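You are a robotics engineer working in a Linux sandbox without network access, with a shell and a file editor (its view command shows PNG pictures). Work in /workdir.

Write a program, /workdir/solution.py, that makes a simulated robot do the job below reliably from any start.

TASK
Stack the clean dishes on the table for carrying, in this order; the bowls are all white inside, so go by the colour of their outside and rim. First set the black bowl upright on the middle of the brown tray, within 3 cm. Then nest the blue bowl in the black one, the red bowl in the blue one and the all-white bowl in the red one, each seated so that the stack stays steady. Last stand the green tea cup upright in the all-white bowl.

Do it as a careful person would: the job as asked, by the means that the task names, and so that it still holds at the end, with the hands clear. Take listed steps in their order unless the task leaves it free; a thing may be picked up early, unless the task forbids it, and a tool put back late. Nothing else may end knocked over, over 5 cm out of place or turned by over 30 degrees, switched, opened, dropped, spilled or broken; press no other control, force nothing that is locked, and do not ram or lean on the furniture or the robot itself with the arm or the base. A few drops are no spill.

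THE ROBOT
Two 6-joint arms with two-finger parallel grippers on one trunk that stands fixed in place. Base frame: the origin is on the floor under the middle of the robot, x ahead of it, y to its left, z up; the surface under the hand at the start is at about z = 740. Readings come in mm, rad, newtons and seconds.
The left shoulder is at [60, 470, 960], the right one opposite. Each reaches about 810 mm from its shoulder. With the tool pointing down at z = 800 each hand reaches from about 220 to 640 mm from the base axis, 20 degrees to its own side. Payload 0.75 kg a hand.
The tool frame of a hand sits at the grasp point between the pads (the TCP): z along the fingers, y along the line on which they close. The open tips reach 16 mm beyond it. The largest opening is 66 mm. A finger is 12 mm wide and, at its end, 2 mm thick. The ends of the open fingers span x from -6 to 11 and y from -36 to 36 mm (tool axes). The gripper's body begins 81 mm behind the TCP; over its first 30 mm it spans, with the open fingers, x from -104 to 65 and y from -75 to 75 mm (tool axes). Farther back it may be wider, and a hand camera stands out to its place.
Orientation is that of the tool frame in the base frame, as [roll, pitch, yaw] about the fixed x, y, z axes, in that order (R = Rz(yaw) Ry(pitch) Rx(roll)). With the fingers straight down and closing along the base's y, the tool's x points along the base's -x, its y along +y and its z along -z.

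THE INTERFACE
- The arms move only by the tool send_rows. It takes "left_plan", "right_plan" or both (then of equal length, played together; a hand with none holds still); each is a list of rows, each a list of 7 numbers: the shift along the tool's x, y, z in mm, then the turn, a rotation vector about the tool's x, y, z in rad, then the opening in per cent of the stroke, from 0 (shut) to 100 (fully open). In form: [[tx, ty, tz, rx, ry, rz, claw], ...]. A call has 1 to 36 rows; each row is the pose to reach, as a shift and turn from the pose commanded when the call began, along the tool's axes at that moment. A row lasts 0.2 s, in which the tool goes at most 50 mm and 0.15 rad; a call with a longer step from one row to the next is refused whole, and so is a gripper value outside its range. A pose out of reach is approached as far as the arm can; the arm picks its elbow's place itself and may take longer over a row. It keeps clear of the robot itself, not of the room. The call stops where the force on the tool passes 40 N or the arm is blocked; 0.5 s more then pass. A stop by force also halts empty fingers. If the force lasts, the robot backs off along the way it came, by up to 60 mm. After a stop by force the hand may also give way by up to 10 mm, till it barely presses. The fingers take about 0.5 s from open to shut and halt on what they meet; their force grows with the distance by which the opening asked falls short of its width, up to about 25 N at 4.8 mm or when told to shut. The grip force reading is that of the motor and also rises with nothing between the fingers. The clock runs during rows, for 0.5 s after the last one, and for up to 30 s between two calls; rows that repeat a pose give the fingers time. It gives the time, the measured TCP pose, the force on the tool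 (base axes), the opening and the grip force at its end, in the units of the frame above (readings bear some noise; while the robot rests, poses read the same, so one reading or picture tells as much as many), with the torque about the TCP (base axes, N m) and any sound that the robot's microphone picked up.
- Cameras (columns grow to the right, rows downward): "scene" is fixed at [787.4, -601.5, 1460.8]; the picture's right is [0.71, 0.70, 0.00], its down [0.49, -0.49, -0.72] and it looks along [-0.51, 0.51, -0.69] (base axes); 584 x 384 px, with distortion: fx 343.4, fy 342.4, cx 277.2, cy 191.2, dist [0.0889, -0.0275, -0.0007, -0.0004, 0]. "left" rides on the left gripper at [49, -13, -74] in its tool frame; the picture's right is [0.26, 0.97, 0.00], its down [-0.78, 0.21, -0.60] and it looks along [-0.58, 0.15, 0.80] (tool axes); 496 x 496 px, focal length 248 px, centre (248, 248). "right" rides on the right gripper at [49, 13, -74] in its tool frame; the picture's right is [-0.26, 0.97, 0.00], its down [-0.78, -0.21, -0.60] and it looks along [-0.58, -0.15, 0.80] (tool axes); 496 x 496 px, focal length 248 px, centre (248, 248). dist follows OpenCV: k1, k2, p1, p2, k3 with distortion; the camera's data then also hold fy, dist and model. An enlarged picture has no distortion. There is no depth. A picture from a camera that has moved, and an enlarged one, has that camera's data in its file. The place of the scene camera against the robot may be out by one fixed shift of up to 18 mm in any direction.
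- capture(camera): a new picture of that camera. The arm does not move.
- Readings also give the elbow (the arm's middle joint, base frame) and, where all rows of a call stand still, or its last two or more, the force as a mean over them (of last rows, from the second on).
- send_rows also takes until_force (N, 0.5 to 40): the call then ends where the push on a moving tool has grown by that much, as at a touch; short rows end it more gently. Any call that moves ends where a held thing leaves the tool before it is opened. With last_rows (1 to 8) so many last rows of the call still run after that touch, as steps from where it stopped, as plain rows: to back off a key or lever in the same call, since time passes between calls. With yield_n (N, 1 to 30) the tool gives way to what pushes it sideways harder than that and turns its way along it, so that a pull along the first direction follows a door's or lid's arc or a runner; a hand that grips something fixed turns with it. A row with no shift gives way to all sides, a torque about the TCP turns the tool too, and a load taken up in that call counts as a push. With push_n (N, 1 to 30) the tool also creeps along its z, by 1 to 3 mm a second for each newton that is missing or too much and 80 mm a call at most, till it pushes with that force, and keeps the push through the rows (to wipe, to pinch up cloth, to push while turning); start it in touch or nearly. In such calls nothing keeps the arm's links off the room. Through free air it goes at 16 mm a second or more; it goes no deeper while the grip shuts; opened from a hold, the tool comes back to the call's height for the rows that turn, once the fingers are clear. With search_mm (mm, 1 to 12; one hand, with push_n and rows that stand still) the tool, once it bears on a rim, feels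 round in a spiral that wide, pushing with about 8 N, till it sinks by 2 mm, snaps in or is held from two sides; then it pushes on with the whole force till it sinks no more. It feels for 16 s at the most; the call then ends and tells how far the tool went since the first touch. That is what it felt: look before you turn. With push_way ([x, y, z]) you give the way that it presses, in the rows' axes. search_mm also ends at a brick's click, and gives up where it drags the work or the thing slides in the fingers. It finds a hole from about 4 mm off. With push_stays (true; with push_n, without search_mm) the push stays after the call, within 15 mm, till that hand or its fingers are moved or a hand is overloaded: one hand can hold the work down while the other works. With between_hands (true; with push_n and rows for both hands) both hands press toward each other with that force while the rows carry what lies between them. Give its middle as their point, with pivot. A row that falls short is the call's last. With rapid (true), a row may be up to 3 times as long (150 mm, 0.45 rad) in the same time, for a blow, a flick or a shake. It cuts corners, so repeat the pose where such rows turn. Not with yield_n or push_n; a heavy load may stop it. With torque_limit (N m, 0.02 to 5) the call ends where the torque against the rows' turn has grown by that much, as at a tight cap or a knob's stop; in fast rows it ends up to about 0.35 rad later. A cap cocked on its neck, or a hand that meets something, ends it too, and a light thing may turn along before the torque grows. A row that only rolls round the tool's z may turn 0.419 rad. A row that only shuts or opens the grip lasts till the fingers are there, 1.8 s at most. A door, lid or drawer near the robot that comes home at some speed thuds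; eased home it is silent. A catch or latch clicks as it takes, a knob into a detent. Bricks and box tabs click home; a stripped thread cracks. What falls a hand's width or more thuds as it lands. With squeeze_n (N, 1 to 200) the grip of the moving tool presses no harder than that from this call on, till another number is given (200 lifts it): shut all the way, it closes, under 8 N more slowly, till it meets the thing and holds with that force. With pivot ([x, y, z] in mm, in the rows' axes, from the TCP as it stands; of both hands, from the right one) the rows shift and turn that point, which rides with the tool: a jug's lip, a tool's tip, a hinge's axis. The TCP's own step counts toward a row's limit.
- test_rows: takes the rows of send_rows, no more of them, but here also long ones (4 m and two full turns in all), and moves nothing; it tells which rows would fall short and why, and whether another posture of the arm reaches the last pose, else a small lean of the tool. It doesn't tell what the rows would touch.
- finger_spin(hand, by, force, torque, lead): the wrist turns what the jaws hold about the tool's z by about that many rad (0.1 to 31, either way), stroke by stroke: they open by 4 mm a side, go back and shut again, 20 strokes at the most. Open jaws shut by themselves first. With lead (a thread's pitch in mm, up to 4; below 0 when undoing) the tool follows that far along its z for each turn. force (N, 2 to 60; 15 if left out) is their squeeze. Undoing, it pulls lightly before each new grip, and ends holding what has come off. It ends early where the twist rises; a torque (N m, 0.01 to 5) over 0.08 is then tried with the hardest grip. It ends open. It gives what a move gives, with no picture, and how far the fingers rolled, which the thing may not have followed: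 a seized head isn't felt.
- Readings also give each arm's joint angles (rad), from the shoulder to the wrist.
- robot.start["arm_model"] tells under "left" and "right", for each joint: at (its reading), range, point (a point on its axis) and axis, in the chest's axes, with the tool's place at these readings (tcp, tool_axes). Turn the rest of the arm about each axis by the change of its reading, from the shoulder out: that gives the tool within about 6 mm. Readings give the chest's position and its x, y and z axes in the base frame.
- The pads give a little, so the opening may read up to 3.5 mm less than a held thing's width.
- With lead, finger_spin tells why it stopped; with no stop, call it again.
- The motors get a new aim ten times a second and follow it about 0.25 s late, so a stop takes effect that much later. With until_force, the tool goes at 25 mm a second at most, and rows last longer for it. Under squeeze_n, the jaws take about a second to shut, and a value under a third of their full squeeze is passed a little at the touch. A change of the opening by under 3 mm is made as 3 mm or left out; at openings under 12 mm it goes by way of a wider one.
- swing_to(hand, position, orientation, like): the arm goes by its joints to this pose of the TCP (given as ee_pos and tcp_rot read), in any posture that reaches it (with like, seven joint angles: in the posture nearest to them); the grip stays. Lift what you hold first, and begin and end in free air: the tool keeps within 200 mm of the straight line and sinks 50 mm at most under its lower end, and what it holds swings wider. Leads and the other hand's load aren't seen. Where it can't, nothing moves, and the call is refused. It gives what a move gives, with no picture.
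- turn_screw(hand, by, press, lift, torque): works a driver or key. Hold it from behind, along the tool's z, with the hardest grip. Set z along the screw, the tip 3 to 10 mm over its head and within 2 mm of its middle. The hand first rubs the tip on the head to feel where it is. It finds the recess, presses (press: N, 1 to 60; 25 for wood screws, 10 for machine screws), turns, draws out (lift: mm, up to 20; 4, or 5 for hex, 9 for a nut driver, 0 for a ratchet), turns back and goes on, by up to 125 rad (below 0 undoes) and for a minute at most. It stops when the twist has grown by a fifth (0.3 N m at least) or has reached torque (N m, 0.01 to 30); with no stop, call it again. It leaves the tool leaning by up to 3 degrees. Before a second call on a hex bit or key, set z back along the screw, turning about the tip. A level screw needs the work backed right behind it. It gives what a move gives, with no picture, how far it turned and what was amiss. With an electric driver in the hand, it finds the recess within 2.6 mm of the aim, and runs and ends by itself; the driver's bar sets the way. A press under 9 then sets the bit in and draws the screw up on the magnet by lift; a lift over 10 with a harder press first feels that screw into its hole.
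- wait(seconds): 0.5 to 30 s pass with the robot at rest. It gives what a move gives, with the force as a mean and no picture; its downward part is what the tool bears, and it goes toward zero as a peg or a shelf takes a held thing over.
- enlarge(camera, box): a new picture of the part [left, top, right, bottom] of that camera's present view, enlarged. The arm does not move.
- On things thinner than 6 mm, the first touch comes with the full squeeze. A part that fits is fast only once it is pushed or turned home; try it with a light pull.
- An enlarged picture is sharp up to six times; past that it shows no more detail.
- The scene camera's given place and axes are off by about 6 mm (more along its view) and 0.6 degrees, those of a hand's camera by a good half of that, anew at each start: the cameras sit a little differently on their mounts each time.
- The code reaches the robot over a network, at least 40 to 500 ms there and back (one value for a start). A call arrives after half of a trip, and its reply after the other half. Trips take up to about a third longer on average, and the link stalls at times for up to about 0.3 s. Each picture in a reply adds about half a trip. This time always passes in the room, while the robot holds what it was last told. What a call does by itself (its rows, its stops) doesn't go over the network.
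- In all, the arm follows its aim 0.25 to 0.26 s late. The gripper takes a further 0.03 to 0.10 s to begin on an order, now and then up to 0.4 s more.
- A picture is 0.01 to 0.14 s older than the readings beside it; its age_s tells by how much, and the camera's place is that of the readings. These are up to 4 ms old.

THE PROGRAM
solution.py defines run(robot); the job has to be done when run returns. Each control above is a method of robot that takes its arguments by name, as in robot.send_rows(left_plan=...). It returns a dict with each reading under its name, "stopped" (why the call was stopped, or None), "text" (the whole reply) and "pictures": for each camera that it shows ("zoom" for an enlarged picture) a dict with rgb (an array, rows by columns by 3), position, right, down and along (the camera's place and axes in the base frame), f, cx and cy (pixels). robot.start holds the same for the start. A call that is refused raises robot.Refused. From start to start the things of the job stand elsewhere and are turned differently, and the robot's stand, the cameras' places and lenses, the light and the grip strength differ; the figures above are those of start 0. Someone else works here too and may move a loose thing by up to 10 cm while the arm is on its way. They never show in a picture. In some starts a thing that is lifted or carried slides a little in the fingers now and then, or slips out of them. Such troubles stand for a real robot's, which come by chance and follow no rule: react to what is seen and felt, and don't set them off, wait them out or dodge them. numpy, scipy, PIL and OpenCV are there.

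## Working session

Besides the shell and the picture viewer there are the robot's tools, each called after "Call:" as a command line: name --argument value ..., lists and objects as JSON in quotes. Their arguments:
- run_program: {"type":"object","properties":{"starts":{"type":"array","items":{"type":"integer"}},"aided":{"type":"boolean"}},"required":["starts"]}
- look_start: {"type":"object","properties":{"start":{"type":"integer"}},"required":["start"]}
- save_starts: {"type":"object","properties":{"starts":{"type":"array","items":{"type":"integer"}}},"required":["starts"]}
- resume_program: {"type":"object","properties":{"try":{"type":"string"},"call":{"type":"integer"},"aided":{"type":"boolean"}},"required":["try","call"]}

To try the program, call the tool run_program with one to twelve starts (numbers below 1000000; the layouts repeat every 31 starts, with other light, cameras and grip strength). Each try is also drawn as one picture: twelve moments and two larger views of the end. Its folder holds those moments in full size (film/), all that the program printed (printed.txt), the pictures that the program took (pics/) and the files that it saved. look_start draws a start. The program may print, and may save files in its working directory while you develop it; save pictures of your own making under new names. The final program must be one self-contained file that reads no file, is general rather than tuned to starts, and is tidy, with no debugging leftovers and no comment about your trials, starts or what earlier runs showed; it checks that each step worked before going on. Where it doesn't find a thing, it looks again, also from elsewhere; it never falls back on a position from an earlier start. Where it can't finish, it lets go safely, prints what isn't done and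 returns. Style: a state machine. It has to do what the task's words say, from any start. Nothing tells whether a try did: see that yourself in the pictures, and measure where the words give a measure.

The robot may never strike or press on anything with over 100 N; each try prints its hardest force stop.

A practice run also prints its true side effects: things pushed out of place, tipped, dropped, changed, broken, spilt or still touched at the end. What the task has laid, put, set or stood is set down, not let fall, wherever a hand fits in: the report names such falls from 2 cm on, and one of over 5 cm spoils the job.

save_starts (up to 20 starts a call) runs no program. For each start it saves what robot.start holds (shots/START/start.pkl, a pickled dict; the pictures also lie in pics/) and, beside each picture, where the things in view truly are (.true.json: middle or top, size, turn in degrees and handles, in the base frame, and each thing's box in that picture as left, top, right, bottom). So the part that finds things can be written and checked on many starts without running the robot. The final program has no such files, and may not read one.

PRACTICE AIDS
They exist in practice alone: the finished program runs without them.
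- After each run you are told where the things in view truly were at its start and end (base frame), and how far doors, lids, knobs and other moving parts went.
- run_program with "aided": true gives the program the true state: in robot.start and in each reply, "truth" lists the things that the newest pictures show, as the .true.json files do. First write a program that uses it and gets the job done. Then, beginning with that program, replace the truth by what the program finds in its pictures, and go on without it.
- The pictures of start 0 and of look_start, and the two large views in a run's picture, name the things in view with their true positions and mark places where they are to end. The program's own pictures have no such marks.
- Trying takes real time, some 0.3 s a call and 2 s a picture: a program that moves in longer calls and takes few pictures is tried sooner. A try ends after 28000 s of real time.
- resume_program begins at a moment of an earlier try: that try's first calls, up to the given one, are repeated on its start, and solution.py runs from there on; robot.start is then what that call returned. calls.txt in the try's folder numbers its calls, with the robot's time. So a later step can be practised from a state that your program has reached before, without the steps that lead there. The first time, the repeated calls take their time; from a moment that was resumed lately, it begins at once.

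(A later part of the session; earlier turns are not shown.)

```bash
cd /workdir && wc -l src/* && cat src/a_head.py src/e_grip.py
```

```text
  188 src/a_head.py
  321 src/b_vision.py
  206 src/c_look.py
  249 src/d_arm.py
  291 src/e_grip.py
  495 src/f_job.py
 1750 total
"""Stack four bowls on the middle of a tray and stand a tea cup in the top one.

Each dish is pinched by its rim.  The hand's own camera guides the grip, and the other
hand's camera watches the dish and the stack while it is lowered.  Lengths are in mm.
"""
from dataclasses import dataclass, replace
from itertools import chain, combinations, product

import cv2
import numpy as np
from scipy.ndimage import gaussian_filter, map_coordinates, maximum_filter
from scipy.optimize import least_squares
from scipy.spatial import ConvexHull
from scipy.spatial.transform import Rotation

UP = np.array([0.0, 0.0, 1.0])
TABLE_Z = 740.0
TABLE_MIDDLE = np.array([480.0, 0.0, TABLE_Z])
TABLE_REACH = 560.0
TRAY_HALF = np.array([148.0, 98.0])
TRAY_HEIGHT = 20.0
TRAY_FLOOR = 4.5
LEVEL = 0.14                   # the most tilt that a camera may show of an upright dish (rad)
CAN_HEIGHT, CAN_RADIUS = 122.0, 33.0


@dataclass(frozen=True)
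class Dish:
    """A round dish: its measures and how it is held."""
    name: str
    colour: str
    height: float = 60.5
    outer: float = 57.9        # radii of the rim
    inner: float = 54.1
    foot: float = 25.0         # radius on which it stands
    steepest: float = 1.15     # tilt at which it can still come to rest (rad)
    lean: float = 0.28         # of the wall below the rim, from upright (rad)
    bite: float = 12.0         # how far the fingertips go below the rim
    leeway: float = 1.2        # by how much they may miss that
    opening: float = 32.0      # of the fingers on their way there
    seat: float = 17.0         # how far the rim stands above that of the bowl which it is set in

    @property
    def is_cup(self):
        return self.colour == "green"

    @property
    def edge(self):
        """Radius of the rim's edge that shows best."""
        return self.outer if self.colour == "white" else self.inner


BLACK = Dish("black bowl", "black")
BLUE = Dish("blue bowl", "blue")
RED = Dish("red bowl", "red")
WHITE = Dish("all-white bowl", "white")
CUP = Dish("green tea cup", "green", height=74.5, outer=34.8, inner=31.0, foot=28.0, steepest=1.8,
           lean=0.05, bite=17.0, leeway=2.5, opening=42.0, seat=24.5)
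CUP_PROFILE = ((0.0, 34.7), (56.5, 31.7), (74.5, 22.0))      # depths below its rim, and its radius there
ORDER = (BLACK, BLUE, RED, WHITE, CUP)


# ---------------------------------------------------------------- geometry

def unit(v):
    return v / np.maximum(np.linalg.norm(v, axis=-1, keepdims=True), 1e-9)


def length(v):
    return float(np.linalg.norm(v))


def apart(a, b):
    """The distance between two points, seen from above."""
    return length((a - b)[:2])


def at_height(point, z):
    return np.r_[point[:2], z]


def turn(vector):
    return cv2.Rodrigues(np.array(vector, float))[0]


def turn_vector(matrix):
    return Rotation.from_matrix(matrix).as_rotvec()


def angle_between(a, b):
    return float(np.arctan2(length(np.cross(a, b)), np.dot(a, b)))


def rotation_between(a, b):
    """The angle by which two poses differ."""
    return length(turn_vector(b.rot @ a.rot.T))


def turn_onto(a, b):
    """The shortest rotation that takes direction a to direction b."""
    return turn(unit(np.cross(a, b)) * angle_between(a, b))


def heading(azimuth):
    return np.array([np.cos(azimuth), np.sin(azimuth), 0.0])


def azimuth_of(v):
    return float(np.arctan2(v[1], v[0]))


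def wrapped(angle):
    return (angle + np.pi) % (2 * np.pi) - np.pi


def spokes(normal, count):
    """Unit vectors evenly round the normal."""
    a = np.linspace(0, 2 * np.pi, count, endpoint=False)
    return np.c_[np.cos(a), np.sin(a), 0 * a] @ turn_onto(UP, normal).T


@dataclass
class Pose:
    pos: np.ndarray
    rot: np.ndarray

    def __matmul__(self, other):
        return Pose(self.pos + self.rot @ other.pos, self.rot @ other.rot)

    def inverse(self):
        return Pose(-self.rot.T @ self.pos, self.rot.T)

    def shifted(self, by):
        return Pose(self.pos + by, self.rot)


@dataclass
class Rim:
    """A dish's rim: its middle, its axis and the share of it that was seen."""
    centre: np.ndarray
    normal: np.ndarray
    seen: float = 0.0

    @property
    def tilt(self):
        return angle_between(self.normal, UP)

    @property
    def on_edge(self):
        """Whether it stands on edge, as that of a cup on its side does."""
        return abs(self.tilt - np.pi / 2) < 0.3

    def through(self, pose):
        return Rim(pose.pos + pose.rot @ self.centre, pose.rot @ self.normal, self.seen)

    def shifted(self, by):
        return Rim(self.centre + by, self.normal, self.seen)

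    def onto(self, other):
        """The motion that lays this rim on the other."""
        rot = turn_onto(self.normal, other.normal)
        return Pose(other.centre - rot @ self.centre, rot)

    def offset_from(self, other):
        """How far this rim is above the other, its shift aside, and its tilt against it."""
        above = (self.centre - other.centre) @ other.normal
        return above, self.centre - other.centre - above * other.normal, angle_between(self.normal, other.normal)


def cup_on_side(middle, azimuth):
    """The rim of the cup when it lies there with its mouth to that side."""
    return Rim(middle + CUP.height / 2 * heading(azimuth), unit(heading(azimuth) + CUP.lean * UP))


@dataclass
class Tray:
    """The middle of the tray's rim and the heading of its long side."""
    centre: np.ndarray
    yaw: float


@dataclass
class Obstacle:
    """An upright cylinder: the middle of its top and its radius."""
    top: np.ndarray
    radius: float


# ---------------------------------------------------------------- gripping

TIP = np.array([4.5, 0.0, 16.0])      # between the fingertips, in the tool frame
PINCH = np.array([4.5, 0.0, 9.0])     # the middle of where they press
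NESTED_BITE = 8.5                     # on a bowl that sits in another
CLASP_BITE = 49.0                     # from the lying cup's rim to where the fingers fit round it
PITCHES = sorted(np.arange(-5, 6) * 0.15, key=abs)
STANDOFF = 130.0                      # how far back from a grip the hand first looks
CARRY_ROOM = 35.0                     # between a carried dish and what it passes
AWKWARD = 8.0                         # the cost from which on a plan is better avoided
ARM_ROOM = 30.0                       # between the two arms
FREE_HEIGHT = 915.0                   # of an empty hand, above all that stands on the table
PARK = np.array([110.0, 210.0, 1010.0])
DECK_FRONT, DECK_TOP = 175.0, 835.0   # the deck on which the arms stand

# Balls (x, y, z, radius in the tool frame) that cover the half-open fingers and the gripper.
HAND_BALLS = np.array(
    [[4.5, s * y, z, r] for s in (-1, 1) for y, z, r in ((17, 13, 6), (19, -4, 10), (23, -28, 15), (28, -55, 21))]
    + [[x, y, -96, 15] for x in (-25, 25) for y in (-62, -30, 0, 30, 62)]
    + [[x, y, -96, 15] for x in (-91, -60, 52) for y in (-22, 22)] + [[49, 0, -74, 22], [0, 0, -165, 50]], float)


@dataclass(frozen=True)
class Grip:
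    """A pinch of a rim: where round the dish, which way the hand faces, its pitch about the closing line, how deep."""
    azimuth: float
    facing: int
    pitch: float
    bite: float

    def pose(self, dish, rim, back=0.0):
        """The tool's pose on that rim, or so far back from it along the fingers."""
        out = heading(self.azimuth)
        down = -out * np.sin(dish.lean) - UP * np.cos(dish.lean)
        closing = self.facing * (UP * np.sin(dish.lean) - out * np.cos(dish.lean))
        rot = turn(closing * self.pitch) @ np.c_[np.cross(closing, down), closing, down]
        half = (self.bite - 4 * abs(np.sin(self.pitch))) / 2
        tip = out * 0.975 * (dish.inner + dish.outer) / 2 + half * (down + rot[:, 2] / np.cos(self.pitch))
        return Pose(rim.centre, turn_onto(UP, rim.normal)) @ Pose(tip - rot @ (TIP + back * UP), rot)


class Clasp(Grip):
    """A grip across the lying cup where it is narrow enough; its azimuth is counted from the cup's top."""

    def pose(self, dish, rim, back=0.0):
        side = turn(self.azimuth * rim.normal) @ unit(np.cross(UP, rim.normal))
        down, closing = np.cross(side, rim.normal), self.facing * side
        rot = turn(closing * self.pitch) @ np.c_[np.cross(closing, down), closing, down]
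        return Pose(rim.centre - self.bite * rim.normal - rot @ (TIP + (back - 9) * UP), rot)


def held_rim(view, dish, held, tool):
    """The rim, in the tool's frame, of a dish that was last held so; it may have swung about the closing line."""
    best = None
    for angle in (0.0, 0.3, -0.3, 0.6, -0.6, 0.9, -0.9, 1.2, -1.2):
        swing = turn([0, angle, 0])
        guess = held.through(tool @ Pose(PINCH - swing @ PINCH, swing))
        rim = follow_rim(view, dish, guess, 20, 0.35 if angle else 0.22)
        if rim is not None and (best is None or rim.seen > best.seen + 0.08):
            best = rim
        if best is not None and best.seen > 0.45:
            break
    return best and best.through(tool.inverse())


def fingers_down(point, ahead):
    """The pose at this point with the fingers straight down and the camera looking ahead."""
    return Pose(point, np.c_[-ahead, np.cross(UP, ahead), -UP])


def park_posture(arm):
    """Over the robot's own deck, out of the cameras' way."""
    point = PARK * [1, arm.mirror, 1]
    return arm.posture(fingers_down(point, heading(azimuth_of(point - arm.shoulder))))


def circling_postures(arm, point, sides):
    """Postures in which this hand's camera sees a point, from those of so many sides that it can reach."""
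    azimuths = azimuth_of(arm.shoulder - point) + (np.arange(sides) - (sides - 1) / 2) * 2 * np.pi / sides
    postures = []
    for out in map(heading, azimuths):
        ways = (arm.posture(fingers_down(at_height(point + distance * out, FREE_HEIGHT + 30), -out))
                for distance in (170, 110))
        postures += [joints for joints in ways if joints is not None][:1]
    return postures


def watch_postures(arm, point):
    """Postures, the best first, in which this hand's camera sees a point ahead of its open fingers."""
    between_fingers = turn_onto(unit(np.array([-0.24, 0.11 * arm.mirror, 0.96])), UP)
    postures = []
    for elevation, swerve in ((0.72, 0.0), (0.9, 0.0), (0.72, 0.45), (1.1, 0.0), (0.9, -0.35)):
        back = heading(azimuth_of(arm.shoulder - point) - arm.mirror * swerve)
        sight = -back * np.cos(elevation) - UP * np.sin(elevation)
        across = unit(np.cross(UP, sight))
        rot = np.c_[np.cross(across, sight), across, sight] @ between_fingers
        ways = (arm.posture(Pose(point - distance * sight - rot @ (HAND_CAMERA * [1, arm.mirror, 1]), rot))
                for distance in (360, 320, 285))
        postures += [joints for joints in ways if joints is not None][:1]
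    return postures


def lift_height(rim):
    """How far a dish is first raised; one that lies tilted needs more to come free."""
    return 22 + 50 * np.sin(rim.tilt) * (rim.tilt > LEVEL)


def clearance(pose, obstacles):
    """The least room between the hand at this pose and the obstacles, the table or the robot's deck."""
    balls = HAND_BALLS[:, :3] @ pose.rot.T + pose.pos
    sides = [(balls[:, 0] - DECK_FRONT, balls[:, 2] - DECK_TOP), (0 * balls[:, 0], balls[:, 2] - TABLE_Z - 6)]
    sides += [(np.linalg.norm((balls - o.top)[:, :2], axis=1) - o.radius, balls[:, 2] - o.top[2]) for o in obstacles]
    beside, above = np.moveaxis(np.array(sides), 1, 0)
    room = np.where((beside > 0) & (above > 0), np.hypot(beside, above), np.maximum(beside, above))
    return float(np.min(room - HAND_BALLS[:, 3]))


def crowding(grip, dish, rim, obstacles):
    """How cramped the hand is on its way to that grip; infinite where it doesn't fit."""
    others = [o for o in obstacles if apart(o.top, rim.centre) > 40]
    room = min(clearance(grip.pose(dish, rim, back), others) for back in (0, 30, 60, STANDOFF))
    return max(0.0, 32 - room) / 8 if room > 6 else np.inf


def rim_cost(grip, dish, rim, obstacles):
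    """Crowding, and the risk of things that no camera has shown: they can only stand beyond the dish."""
    unseen = max(0.0, np.cos(grip.azimuth)) * np.clip((rim.centre[0] - 380) / 100, 0, 2)
    return unseen + crowding(grip, dish, rim, obstacles)


def strain(arm, poses):
    """How awkward it is for the arm to pass these poses; infinite where it can't."""
    postures = []
    for pose in poses:
        joints = arm.posture(pose)
        if joints is None or (postures and np.abs(joints - postures[-1]).max() > 1.5):
            return np.inf
        postures.append(joints)
    _, shoulder, elbow, forearm, wrist, roll = np.transpose(postures)
    excess = [6 * (1.0 - elbow), 3 * (elbow - 2.3), 3 * (0.7 - wrist), 8 * (shoulder - 0.95),
              2 * (np.abs(roll) - 2.4), np.abs(forearm) - 0.7]
    return float(np.maximum(excess, 0).sum(0).mean())


def cheapest(grip, azimuths, cost):
    """The grip at that one of the azimuths where it costs least, and its cost."""
    grips = (replace(grip, azimuth=azimuth) for azimuth in azimuths)
    return min(((grip, cost(grip)) for grip in grips), key=lambda pair: pair[1])


def leave_cost(arm, grip, dish, target, obstacles):
    cost = 0.8 * abs(grip.azimuth - azimuth_of(arm.shoulder - target.centre)) + rim_cost(grip, dish, target, obstacles)
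    if cost == np.inf:
        return cost
    return cost + 1.5 * strain(arm, [grip.pose(dish, target.shifted(height * UP)) for height in (0, 70)])


def easiest_leave(arm, grip, dish, target, obstacles):
    """That grip, turned round the dish so that it is left at target most easily, and the cost of this."""
    azimuths = azimuth_of(arm.shoulder - target.centre) + np.radians(np.arange(-75, 76, 25))
    return cheapest(grip, azimuths, lambda grip: leave_cost(arm, grip, dish, target, obstacles))


def take_cost(arm, grip, dish, source, obstacles, tried):
    repeats = sum(g.facing == grip.facing and abs(wrapped(g.azimuth - grip.azimuth)) < 0.3 for g in tried)
    low_side = heading(grip.azimuth) @ source.normal + np.sin(source.tilt)
    cost = (0.15 * abs(grip.azimuth - azimuth_of(arm.shoulder - source.centre)) + 0.7 * repeats + 3 * low_side
            + rim_cost(grip, dish, source, obstacles))
    if cost == np.inf:
        return cost
    pose = grip.pose(dish, source)
    return cost + strain(arm, [grip.pose(dish, source, STANDOFF), pose, pose.shifted(lift_height(source) * UP)])


def easiest_take(arm, grip, dish, source, obstacles, tried):
    """That grip, turned round the dish so that it is taken most easily; grips that were tried count as harder."""
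    azimuths = azimuth_of(arm.shoulder - source.centre) + np.radians(np.arange(-150, 181, 30))
    return cheapest(grip, azimuths, lambda grip: take_cost(arm, grip, dish, source, obstacles, tried))


@dataclass
class Plan:
    arm: Arm
    take: Grip
    leave: Grip
    cost: float

    @property
    def clasps(self):
        return isinstance(self.take, Clasp)

    def has_room(self, dish, source, target):
        """Whether the way leads past the other arm, when that is parked."""
        return self.arm.room(self.way(dish, source, target), park_posture(self.arm.other), loaded=True) > ARM_ROOM

    def way(self, dish, source, target):
        """Postures that the arm passes from here on, roughly."""
        poses = [] if self.arm.holds else [self.take.pose(dish, source, back) for back in (STANDOFF, 0)]
        poses += [self.leave.pose(dish, target.shifted(height * UP)) for height in (100, 0)]
        stops = [self.arm.joints] + [self.arm.posture_near(pose) for pose in poses]
        return np.vstack([np.linspace(a, b, 7) for a, b in zip(stops, stops[1:])])


def best_plan(arms, dish, source, target, obstacles, tried=()):
    """The easiest way for an arm to take the dish at source and leave it at target; else None."""
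    nested = not dish.is_cup and any(apart(o.top, source.centre) < 40 for o in obstacles)
    best = None
    for pitch, arm, side in product(PITCHES, arms, (1, -1)):
        if best is not None and best.cost < 4 * abs(pitch):
            break
        grip = Grip(0.0, side * arm.mirror, pitch, NESTED_BITE if nested else dish.bite)
        leave, leaving = easiest_leave(arm, grip, dish, target, obstacles)
        if leaving == np.inf:
            continue
        take, taking = easiest_take(arm, grip, dish, source, obstacles, tried)
        plan = Plan(arm, take, leave, taking + leaving + 4 * abs(pitch))
        if plan.cost < (np.inf if best is None else best.cost - 0.05) and plan.has_room(dish, source, target):
            best = plan
    return best


def easiest_clasp(arm, grip, rim, obstacles):
    """That clasp, rolled round the lying cup so that the hand gets there most easily, and the cost of this."""
    def cost(grip):
        poses = [grip.pose(CUP, rim, STANDOFF), grip.pose(CUP, rim), grip.pose(CUP, rim.shifted(70 * UP))]
        return 3 * abs(grip.azimuth) + crowding(grip, CUP, rim, obstacles) + strain(arm, poses)

    return cheapest(grip, (0.0, 0.2, -0.2, 0.4, -0.4), cost)


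def turning_plan(arms, source, spots, seat, obstacles):
    """A plan to clasp the lying cup and lay it where its rim is easily taken, and that place; else None."""
    grips = [(arm, *easiest_clasp(arm, Clasp(0.0, facing, pitch, CLASP_BITE), source, obstacles))
             for pitch, arm, facing in product(PITCHES, arms, (1, -1))]
    grips = sorted((grip for grip in grips if grip[2] < np.inf), key=lambda grip: grip[2] + 2 * abs(grip[1].pitch))[:8]
    for swerve, spot in product((1.05, -1.05), spots):
        taker = min(arms, key=lambda arm: apart(arm.shoulder, spot.centre))
        azimuth = azimuth_of(taker.shoulder - spot.centre) - taker.mirror * swerve
        target = cup_on_side(at_height(spot.centre, TABLE_Z + CUP.outer), azimuth)
        for arm, take, taking in grips:
            leave, leaving = easiest_clasp(arm, take, target, obstacles)
            plan = Plan(arm, take, leave, taking + leaving)
            if leaving < 6 and plan.has_room(CUP, source, target):
                onward = best_plan([taker], CUP, target, seat, obstacles)
                if onward is not None and onward.cost < AWKWARD - 1:
                    return plan, target
                break
    return None


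def carry_height(dish, point, obstacles):
    """The height of the rim at which a dish safely passes over this point."""
    tops = [o.top[2] - max(0.0, apart(o.top, point) - o.radius - dish.outer - CARRY_ROOM) for o in obstacles]
    return max(tops + [TABLE_Z + TRAY_HEIGHT - 8]) + CARRY_ROOM + dish.height


def carry_path(arm, dish, held, target, joints, obstacles):
    """Poses that take a held dish, no higher than need be, to where it is over its target in that posture.

    A dish that is upright is kept so.  One that was taken lying turns on the way, and needs more room to turn upright.
    """
    start, end = arm.forward(arm.joints)[0], arm.forward(joints)[0]
    swing = (joints[0] - arm.joints[0]) * arm.axes[0]
    lying = held.through(arm.pose).tilt > 2 * LEVEL
    rows = max(length(end.pos - start.pos) / 22, np.abs(joints - arm.joints).max() / 0.08)
    poses, height = [arm.pose], 0.0
    for share in np.r_[0, eased(rows)]:
        pose = arm.forward(arm.joints + share * (joints - arm.joints))[0] @ start.inverse() @ arm.pose
        rim = held.through(pose)
        height = max(height, carry_height(dish, rim.centre, obstacles))
        if lying:
            level = Rim(at_height(rim.centre, height + (-35 if target.on_edge else 40) * np.sin(rim.tilt)), rim.normal)
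        else:
            level = Rim(at_height(rim.centre, height), turn((share - 1) * swing) @ target.normal)
        steps = (32, 0.1) if share else (12, 0.05)
        poses += path_between(poses[-1], arm.drawn_in(rim.onto(level) @ pose), *steps)
    return poses[1:]


def free_spots(dish, near, tray, homes, obstacles):
    """Rims for this dish, the nearest first, at free places on the table: amid those where dishes have stood."""
    places = list(homes) + [place for a, b in combinations(homes, 2) for place in np.linspace(a, b, 5)[1:-1]]
    spots = []
    for place in sorted(places, key=lambda place: apart(place, near)):
        beside = np.abs((place - tray.centre) @ turn(tray.yaw * UP))[:2] - TRAY_HALF
        room = min([length(np.maximum(beside, 0)) + 15] + [apart(o.top, place) - o.radius for o in obstacles])
        if room > dish.outer + 28:
            spots.append(Rim(at_height(place, TABLE_Z + dish.height), UP))
    return spots
```

```bash
cd /workdir && sed -n 1,420p src/f_job.py
```

```text
# ---------------------------------------------------------------- the job

MOST_SETBACKS = 20
OFF_MIDDLE = 21.0      # a stack that stands farther from the tray's middle is built anew
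SEARCH_SPOTS = [np.array([x, y, 800.0]) for x in (540, 330) for y in (110, -110, 330, -330)]


class Job:
    """The state machine.  Each state is a method that gives the next state, or None at the end."""

    def __init__(self, robot):
        self.robot = robot
        self.scene = SceneCamera(robot)
        self.arms = []
        self.arms += [Arm(robot, name, self.arms) for name in ("left", "right")]
        self.tray = None
        self.cans = []
        self.homes = {}          # where each dish was first seen on the table
        self.loose = {}          # rims of the dishes that aren't stacked, as last seen or lost
        self.stack = []          # rims of the stacked dishes, from the bottom up
        self.dish = ORDER[0]     # the dish that is being dealt with
        self.tried = []          # grips that were chosen for the present dish
        self.doubts = 0          # setbacks over the target with the present grip
        self.setbacks = 0
        self.failure = None      # why the job was given up
        self.plan = None
        self.source = None       # the dish's rim as the working hand saw it before lifting it
        self.held = None         # that rim in the working hand's tool frame
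        self.target = None       # where the working hand is to bring that rim
        self.watcher = None      # the camera that watches the setting down, if any
        self.goal = None         # the target as that camera sees it
        self.vantage = 0         # which of its postures a watching hand tries first

    def run(self):
        state = self.survey
        while state is not None:
            try:
                state = state()
            except (Stopped, self.robot.Refused) as trouble:
                state = self.setback(f"a move was stopped ({trouble})", self.recover)

    # ------------------------------------------------------------ what the states share

    @property
    def due(self):
        """The dish whose turn it is."""
        return ORDER[len(self.stack)]

    @property
    def top(self):
        """The dish on top of the stack."""
        return ORDER[len(self.stack) - 1]

    @property
    def arm(self):
        return self.plan.arm

    @property
    def nesting(self):
        return self.watcher in self.arms

    def setback(self, reason, then, weight=1):
        """The state to go on with after something went wrong; too many setbacks lead step by step to the end."""
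        self.setbacks += weight
        if self.setbacks <= MOST_SETBACKS:
            return then
        if self.failure is None:
            self.failure, self.setbacks = reason, MOST_SETBACKS + 1
        return (self.lay_aside, self.let_go, self.report)[min(self.setbacks - MOST_SETBACKS - 1, 2)]

    def doubt(self, reason):
        """A setback over the target: a watching hand finds the stack anew from elsewhere; then a new grip is tried."""
        self.doubts += 1
        if self.nesting:
            self.goal, self.vantage = None, self.vantage + 1
        return self.setback(reason, self.recover if self.doubts < 2 else self.lay_aside, 2)

    def obstacles(self):
        """All that is known to stand on the table, but for the present dish."""
        others = {dish: rim for dish, rim in self.loose.items() if dish != self.dish} | dict(zip(ORDER, self.stack))
        return self.cans + [Obstacle(rim.centre + dish.outer * np.sin(rim.tilt) * UP, dish.outer)
                            for dish, rim in others.items()]

    def seat(self):
        """Where the present dish's rim belongs."""
        if self.stack:
            return self.stack[-1].shifted(self.dish.seat * UP)
        return Rim(at_height(self.tray.centre, TABLE_Z + TRAY_FLOOR + self.dish.height), UP)

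    def spots_near(self, point):
        return free_spots(self.dish, point, self.tray, list(self.homes.values()), self.obstacles())

    def in_hand(self):
        """The held dish's rim, as the working hand has it."""
        return self.held.through(self.arm.pose)

    def push(self, rim):
        """Count the present dish as stacked."""
        self.loose.pop(self.dish, None)
        self.stack.append(rim)

    def pop(self):
        """Count the stack's top dish as loose again."""
        top = self.top
        self.loose[top] = self.stack.pop()

    def take_up_next(self):
        """Turn to the dish that is due, or first to one that has come to lie in its way."""
        later = [dish for dish in ORDER[len(self.stack) + 1:] if self.tray and dish in self.loose]
        in_way = [dish for dish in later if apart(self.loose[dish].centre, self.seat().centre) < 80 + dish.outer]
        dish = in_way[-1] if in_way else self.due
        if dish != self.dish:
            self.dish, self.tried, self.vantage = dish, [], 0

    def shift_stack(self, point):
        self.stack = [Rim(at_height(point, rim.centre[2]), UP) for rim in self.stack]

    def park(self, *arms):
        """Park these arms, first the one that has the most room for it."""
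        for arm in sorted(arms, key=lambda arm: -arm.room(np.linspace(arm.joints, park_posture(arm), 8)[1:])):
            arm.swing(park_posture(arm), FULL_OPENING)

    def draw_back(self):
        """Take the empty hand back along its fingers, and up."""
        arm = self.arm
        arm.move(arm.drawn_in(arm.pose @ Pose(-30 * UP, np.eye(3))), step=6)
        arm.move(arm.drawn_in(arm.pose.shifted(max(50, FREE_HEIGHT + 10 - arm.pose.pos[2]) * UP)), FULL_OPENING)

    def renew_tray(self):
        """Look for the tray in the scene camera's last picture; gives how far it has moved."""
        known, found = self.tray, self.scene.find_tray()
        if found is None or (known is not None and apart(found.centre, known.centre) < 6):
            return np.zeros(3)
        self.tray = found
        return found.centre - (known or found).centre

    def stack_fault(self):
        """What the scene camera's last picture shows to be wrong with the stack, if anything."""
        known = self.stack[-1]
        rim = find_rim(self.scene.zoom(known.centre, 160), self.top, known, 110, 40)
        if rim is None:
            return None
        if rim.tilt > LEVEL or abs(rim.centre[2] - known.centre[2]) > 20:
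            return f"the {self.top.name} isn't seated"
        self.shift_stack(rim.centre)
        return "the stack is off the tray's middle" if apart(rim.centre, self.tray.centre) > OFF_MIDDLE else None

    def viewpoints(self, doubtful):
        """Bring the cameras to one view after another; gives each camera and the point at which it looks.

        Once the caller has noted a doubtful sighting, the hands look at that.
        """
        likely = [at_height(self.loose[self.dish].centre, 800)] if self.dish in self.loose else []
        if likely and self.stack and apart(likely[0], self.stack[-1].centre) < 200:
            likely.insert(0, self.seat().centre)
        for spot in likely + SEARCH_SPOTS:
            if not doubtful:
                yield self.scene, spot
        likely = [rim.centre for rim in doubtful[:1]] or likely
        for spot, sides in [(spot, 7) for spot in likely] + [(spot, 3) for spot in SEARCH_SPOTS]:
            for arm in sorted(self.arms, key=lambda arm: apart(arm.shoulder, spot))[:1 + (sides > 3)]:
                for joints in circling_postures(arm, spot, sides):
                    if arm.room(np.linspace(arm.joints, joints, 7)) > ARM_ROOM:
                        arm.swing(joints, FULL_OPENING)
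                        yield arm, spot
                self.park(arm)

    def adopt(self, plan, target, watcher):
        self.plan, self.target, self.watcher, self.doubts = plan, target, watcher, 0
        self.tried.append(plan.take)
        self.goal = None if self.nesting else target
        return self.watch if self.nesting else self.reach

    def find_stack(self, postures):
        """The stack's top rim, as the watching hand sees it from one of these postures; else None."""
        known = self.stack[-1]
        for _ in postures:
            self.watcher.swing(postures[self.vantage % len(postures)], FULL_OPENING)
            for rough in chain(rims_near(self.watcher.look(), self.top, known, 140, 0.1, 0.5, 45), [known]):
                rim = find_rim(self.watcher.zoom(rough.centre, 100), self.top, rough, 40, 40, 0.1, 0.6)
                if rim is not None:
                    return rim
            self.vantage += 1
        return None

    def feel_dish(self, then):
        """Renew the dish's place in the hand from the hand's own camera; gives the state to go on with."""
        if not self.arm.holds:
            raise Stopped("the dish has left the fingers")
        self.held = held_rim(self.arm.look(), self.dish, self.held, self.arm.pose) or self.held
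        pitch = np.arctan2(self.held.normal[0], -self.held.normal[2])
        if self.plan.clasps or abs(pitch - self.plan.leave.pitch) < 0.35:
            return then
        self.plan = replace(self.plan, leave=replace(self.plan.leave, pitch=pitch))
        return self.setback(f"the {self.dish.name} has swung in the fingers", self.lay_aside)

    def sight(self, reach):
        """Renew the target from how the watching camera sees the held dish; tells whether it does."""
        if self.watcher is None:
            return False
        expected = self.in_hand().through(self.target.onto(self.goal))
        view = self.watcher.zoom(expected.centre, self.dish.outer + reach + 10)
        rim = follow_rim(view, self.dish, expected, reach, 0.4)
        if rim is None:
            return False
        if self.watcher is self.scene:
            # From so far off, the size of a half-hidden rim tells its height less well than the arm does.
            rim = Rim(view.onto(rim.centre, expected.centre[2]), rim.normal)
        self.target = self.goal.through(rim.onto(self.in_hand()))
        return True

    # ------------------------------------------------------------ finding and choosing

    def survey(self):
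        """Find the tray and the loose dishes with the scene camera, and see that the stack is in order."""
        self.park(*self.arms)
        self.scene.look()
        found = self.scene.level(self.scene.find_dishes(ORDER[len(self.stack):]))
        self.loose.update(found)
        self.homes = {dish: rim.centre for dish, rim in found.items()} | self.homes
        self.renew_tray()
        fault = self.stack and self.stack_fault()
        if fault:
            self.pop()
            return self.setback(fault, self.survey)
        if len(self.stack) == len(ORDER):
            return self.report
        self.take_up_next()
        if CUP in found or CUP not in self.loose:
            self.cans = green_cans(self.scene.whole, found.get(CUP))
        return self.choose if self.tray and self.dish in found else self.search

    def search(self):
        """Look closely for a dish that may have fallen: round where it last was, then all over the table."""
        found, doubtful = None, []
        for eye, spot in self.viewpoints(doubtful):
            eye.look()
            self.tray = self.tray or eye.find_tray()
            if found is None:
                rims = lying_rims(eye.zoom(spot, 175), self.dish, spot, 140)
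                borne_out = [rim for rim in rims if any(angle_between(rim.normal, d.normal) < 0.2 for d in doubtful)]
                found = rims[0] if len(rims) == 1 else next(iter(borne_out), None)
                doubtful += rims
            if found is not None and self.tray is not None:
                self.loose[self.dish] = found
                self.park(*self.arms)
                return self.choose
        return self.setback(f"the {self.dish.name if self.tray else 'tray'} isn't to be seen", self.survey, 11)

    def choose(self):
        """Choose the hand and its grips.  A dish that can't go straight to its seat goes to a free place first."""
        dish, source, seat, obstacles = self.dish, self.loose[self.dish], self.seat(), self.obstacles()
        straight = dish == self.due and apart(seat.centre, self.tray.centre) <= OFF_MIDDLE
        above, aside, tilt = source.offset_from(seat)
        near_enough = 8 if self.stack else min(12 + 3 * len(self.tried), OFF_MIDDLE - 3)
        if straight and abs(above) < 12 and tilt < 0.07 and length(aside) < near_enough:
            self.push(Rim(source.centre, UP))
            return self.survey
        plan = best_plan(self.arms, dish, source, seat, obstacles, self.tried) if straight else None
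        if dish.is_cup and source.on_edge and (plan is None or plan.cost > AWKWARD):
            turning = turning_plan(self.arms, source, self.spots_near(source.centre), seat, obstacles)
            if turning is not None:
                return self.adopt(*turning, None)
        if plan is not None:
            return self.adopt(plan, seat, plan.arm.other if self.stack else self.scene)
        for spot in self.spots_near(source.centre):
            if best_plan(self.arms, dish, spot, seat, obstacles) is not None:
                plan = best_plan(self.arms, dish, source, spot, obstacles, self.tried)
                if plan is not None:
                    return self.adopt(plan, spot, None)
        return self.setback(f"no hand can carry the {dish.name}", self.survey, 7)

    def watch(self):
        """Let the other hand find the stack's top rim: before the dish is taken, unless something is in the way."""
        source, known = self.loose[self.dish], self.stack[-1]
        way = self.plan.way(self.dish, source, self.target)
        postures = [joints for joints in watch_postures(self.watcher, known.centre + 15 * UP)
                    if self.arm.room(way, joints, loaded=True) > ARM_ROOM]
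        if not self.arm.holds and (not postures or apart(source.centre, known.centre) < 135):
            return self.reach
        rim = self.find_stack(postures)
        if rim is None:
            if self.arm.holds:
                return self.setback("the stack isn't to be seen", self.lay_aside, 3)
            self.pop()
            return self.setback("the stack isn't to be seen", self.survey, 3)
        if apart(rim.centre, known.centre) > 45:
            self.shift_stack(rim.centre)
        self.goal = rim.shifted(self.dish.seat * rim.normal)
        self.target = Rim(at_height(rim.centre, self.seat().centre[2]), UP)
        return self.carry if self.arm.holds else self.reach

    # ------------------------------------------------------------ taking

    def reach(self):
        """Bring the hand before the dish and find the dish with the hand's camera."""
        expected = self.loose[self.dish]
        standoff = self.plan.take.pose(self.dish, expected, STANDOFF)
        short = max(FREE_HEIGHT - standoff.pos[2], 0)
        self.arm.swing(self.arm.posture_near(standoff.shifted(short * UP)), FULL_OPENING)
        if short > 30:
            self.arm.move(standoff)
        self.source = follow_rim(self.arm.look(), self.dish, expected, 45, 0.45)
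        if self.source is None:
            return self.setback(f"the {self.dish.name} isn't where it was seen", self.recover)
        return self.clasp if self.plan.clasps else self.straddle

    def clasp(self):
        """Lower the wide open fingers round the lying cup, which rolls into the middle between them."""
        arm, grip = self.arm, self.plan.take
        for back in (50, 50, 24, 0, 0):
            arm.move(grip.pose(CUP, self.source, back), step=6, free=back > 30)
            self.source = follow_rim(arm.look(), CUP, self.source, 15, 0.3) or self.source
        return self.pinch

    def straddle(self):
        """Bring the fingers to both sides of the rim, looking again after each move; back out if they tip the dish."""
        arm, dish, grip = self.arm, self.dish, self.plan.take
        back = 30
        for attempt in range(8):
            arm.move(grip.pose(dish, self.source, back), dish.opening)
            rim = follow_rim(arm.look(), dish, self.source, 15, 0.33 if back else 0.25)
            if rim is None:
                break
            if not back and angle_between(rim.normal, self.source.normal) > 0.07:
                back = 30
                continue
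            self.source = rim if back else Rim(rim.centre, self.source.normal)
            along, across, deeper = (arm.pose.inverse() @ grip.pose(dish, rim)).pos
            miss = max(abs(along) / 4, abs(across) / 3, abs(deeper + 0.3) / dish.leeway)
            if not back and miss < 1 + attempt / 4:
                return self.pinch
            if abs(across) < 9:
                back = 0
        return self.setback(f"the fingers don't get round the {dish.name}'s rim", self.recover)

    def pinch(self):
        self.held = self.source.through(self.arm.pose.inverse())
        self.arm.set_fingers(0)
        if self.arm.gap > 56 if self.plan.clasps else 2.5 < self.arm.gap < (12 if self.dish.is_cup else 8):
            return self.lift
        self.arm.set_fingers(FULL_OPENING if self.plan.clasps else self.dish.opening)
        return self.setback(f"the fingers missed the {self.dish.name}", self.recover)

    def lift(self):
        """Lift the dish a little and see that it comes along."""
        height = 30 if self.plan.clasps else lift_height(self.source)
        self.arm.move(self.arm.drawn_in(self.arm.pose.shifted(height * UP)), step=8)
        if self.watcher is self.scene:
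            self.target = self.goal.shifted((self.source.centre - self.loose[self.dish].centre) * [1, 1, 0])
        return self.feel_dish(self.carry)

    # ------------------------------------------------------------ bringing

    def carry(self):
        """Carry the dish to above its target."""
        arm, dish, obstacles = self.arm, self.dish, self.obstacles()
        over = at_height(self.target.centre, carry_height(dish, self.target.centre, obstacles))
        joints = arm.posture_near(self.plan.leave.pose(dish, Rim(over, self.target.normal if self.plan.clasps else UP)))
        if not self.plan.clasps:
            swing = azimuth_of(over - arm.shoulder) - azimuth_of(self.source.centre - arm.shoulder)
            upright = self.source.normal if self.source.tilt < LEVEL else UP
            self.target = Rim(self.target.centre, turn(swing * UP) @ upright)
        arm.glide(carry_path(arm, dish, self.held, self.target, joints, obstacles))
        return self.feel_dish(self.lay_down if self.plan.clasps else self.aim)

    def lay_down(self):
        """Bring the clasped cup to just above the table."""
        self.arm.move(self.in_hand().onto(self.target.shifted(22 * UP)) @ self.arm.pose, step=8)
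        return self.let_go

    def aim(self):
        """See that the tray or the stack still is where it was, and how the dish stands to it."""
        if self.watcher is self.scene:
            self.scene.look()
            moved = self.renew_tray()
            self.goal, self.target = self.goal.shifted(moved), self.target.shifted(moved)
            self.sight(70)
        elif self.nesting:
            if self.goal is None:
                return self.step_aside
            rim = self.goal.shifted(-self.dish.seat * self.goal.normal)
            if not still_there(self.watcher.zoom(rim.centre, 100), self.top, rim):
                return self.setback("the stack isn't where it was seen", self.step_aside)
            if not self.sight(60):
                return self.doubt(f"the {self.dish.name} isn't to be seen over the stack")
        return self.lower

    def step_aside(self):
        """Take the dish out of the way, so that the other hand can see the stack."""
        self.arm.move(self.arm.pose.shifted([30, 125 * self.arm.mirror, 10]))
        return self.watch

    def lower(self):
        """Lower the dish to just above its target, in line with it."""
        for attempt in range(7):
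            above, aside, tilt = self.in_hand().offset_from(self.target)
            leeway = 1 + max(attempt - 2, 0) / 3
            if above < 17 and length(aside) < 3.5 * leeway and tilt < 0.05 * leeway:
                return self.set_down
            height = above if length(aside) > 35 else 28 if length(aside) > 8 or above > 45 else 12
            self.arm.move(self.in_hand().onto(self.target.shifted(height * self.target.normal)) @ self.arm.pose, step=8)
            if not self.arm.holds:
                raise Stopped("the dish has left the fingers")
            self.sight(25)
        return self.doubt(f"the {self.dish.name} doesn't come in line")

    def set_down(self):
        """Let the dish sink till it rests, take the pressure off, and see where it stands."""
        above = self.in_hand().offset_from(self.target)[0]
        beyond = 30 if not self.nesting else 6 if self.dish.is_cup else 0
        rests = self.arm.sink(max(above + beyond, 1))
        self.arm.relax()
        if self.nesting:
            self.sight(20)
            rests = self.in_hand().offset_from(self.target)[0] < 10
        elif rests:
            self.target = Rim(at_height(self.target.centre, self.in_hand().centre[2]), self.target.normal)
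            if self.sight(25) and apart(self.in_hand().centre, self.target.centre) > 10:
                return self.setback(f"the {self.dish.name} is off the tray's middle", self.lower)
```

```bash
cd /workdir && sed -n 420,900p src/f_job.py
```

```text
                return self.setback(f"the {self.dish.name} is off the tray's middle", self.lower)
        return self.release if rests else self.doubt(f"the {self.dish.name} doesn't come to rest")

    def release(self):
        self.loose[self.dish] = self.in_hand()
        self.arm.set_fingers(min(self.arm.gap + 17, FULL_OPENING))
        self.draw_back()
        self.park(self.arm)
        if self.failure:
            return self.finish
        return self.check if self.nesting else self.survey

    def check(self):
        """See that the dish sits level and deep in the bowl below it; else it is to be taken again."""
        dish = self.dish
        rim = find_rim(self.watcher.zoom(self.goal.centre, 115), dish, self.goal, 50, 50)
        if rim is not None:
            above, aside, tilt = rim.offset_from(self.goal)
            if -11 < above < (5 if dish.is_cup else 10) and length(aside) < 14 and tilt < 0.11:
                self.push(self.seat().shifted(above * UP))
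                return self.survey
        return self.setback(f"the {dish.name} isn't seated", self.survey)

    # ------------------------------------------------------------ going wrong, and ending

    def recover(self):
        """Rise clear; then go on with the dish if it is still held, or else look for it anew."""
        if self.plan is None:
            return self.survey
        if self.arm.holds:
            self.arm.move(self.arm.drawn_in(self.arm.pose.shifted(30 * UP)), step=8)
            return self.feel_dish(self.carry)
        if self.arm.opening == 0:
            self.loose[self.dish] = Rim(at_height(self.in_hand().centre, TABLE_Z + self.dish.height), UP)
        if self.arm.pose.pos[2] < FREE_HEIGHT + 25:
            self.draw_back()
        return self.survey

    def lay_aside(self):
        """Carry a held dish that can't be stacked now to a free place on the table."""
        if self.plan is None or not self.arm.holds:
            return self.finish if self.failure else self.survey
        if self.plan.clasps:
            return self.carry
        self.park(self.arm.other)
        for spot in self.spots_near(self.in_hand().centre):
            leave, cost = easiest_leave(self.arm, self.plan.leave, self.dish, spot, self.obstacles())
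            if cost < np.inf:
                self.plan, self.target, self.watcher = replace(self.plan, leave=leave), spot, None
                return self.carry
        return self.let_go

    def let_go(self):
        """Set down on the spot what is still held."""
        if self.plan is None or not self.arm.holds:
            return self.finish if self.failure else self.survey
        self.watcher = None
        self.arm.sink(150)
        self.arm.relax()
        return self.release

    def finish(self):
        self.park(*self.arms)
        return self.report

    def report(self):
        missing = ORDER[len(self.stack):]
        if missing:
            print(f"Not done, as {self.failure}: " + ", ".join(dish.name for dish in missing) + " not stacked.")
        else:
            print("Done: the four bowls are nested on the tray and the cup stands in the top one.")
        return None


def run(robot):
    Job(robot).run()
```

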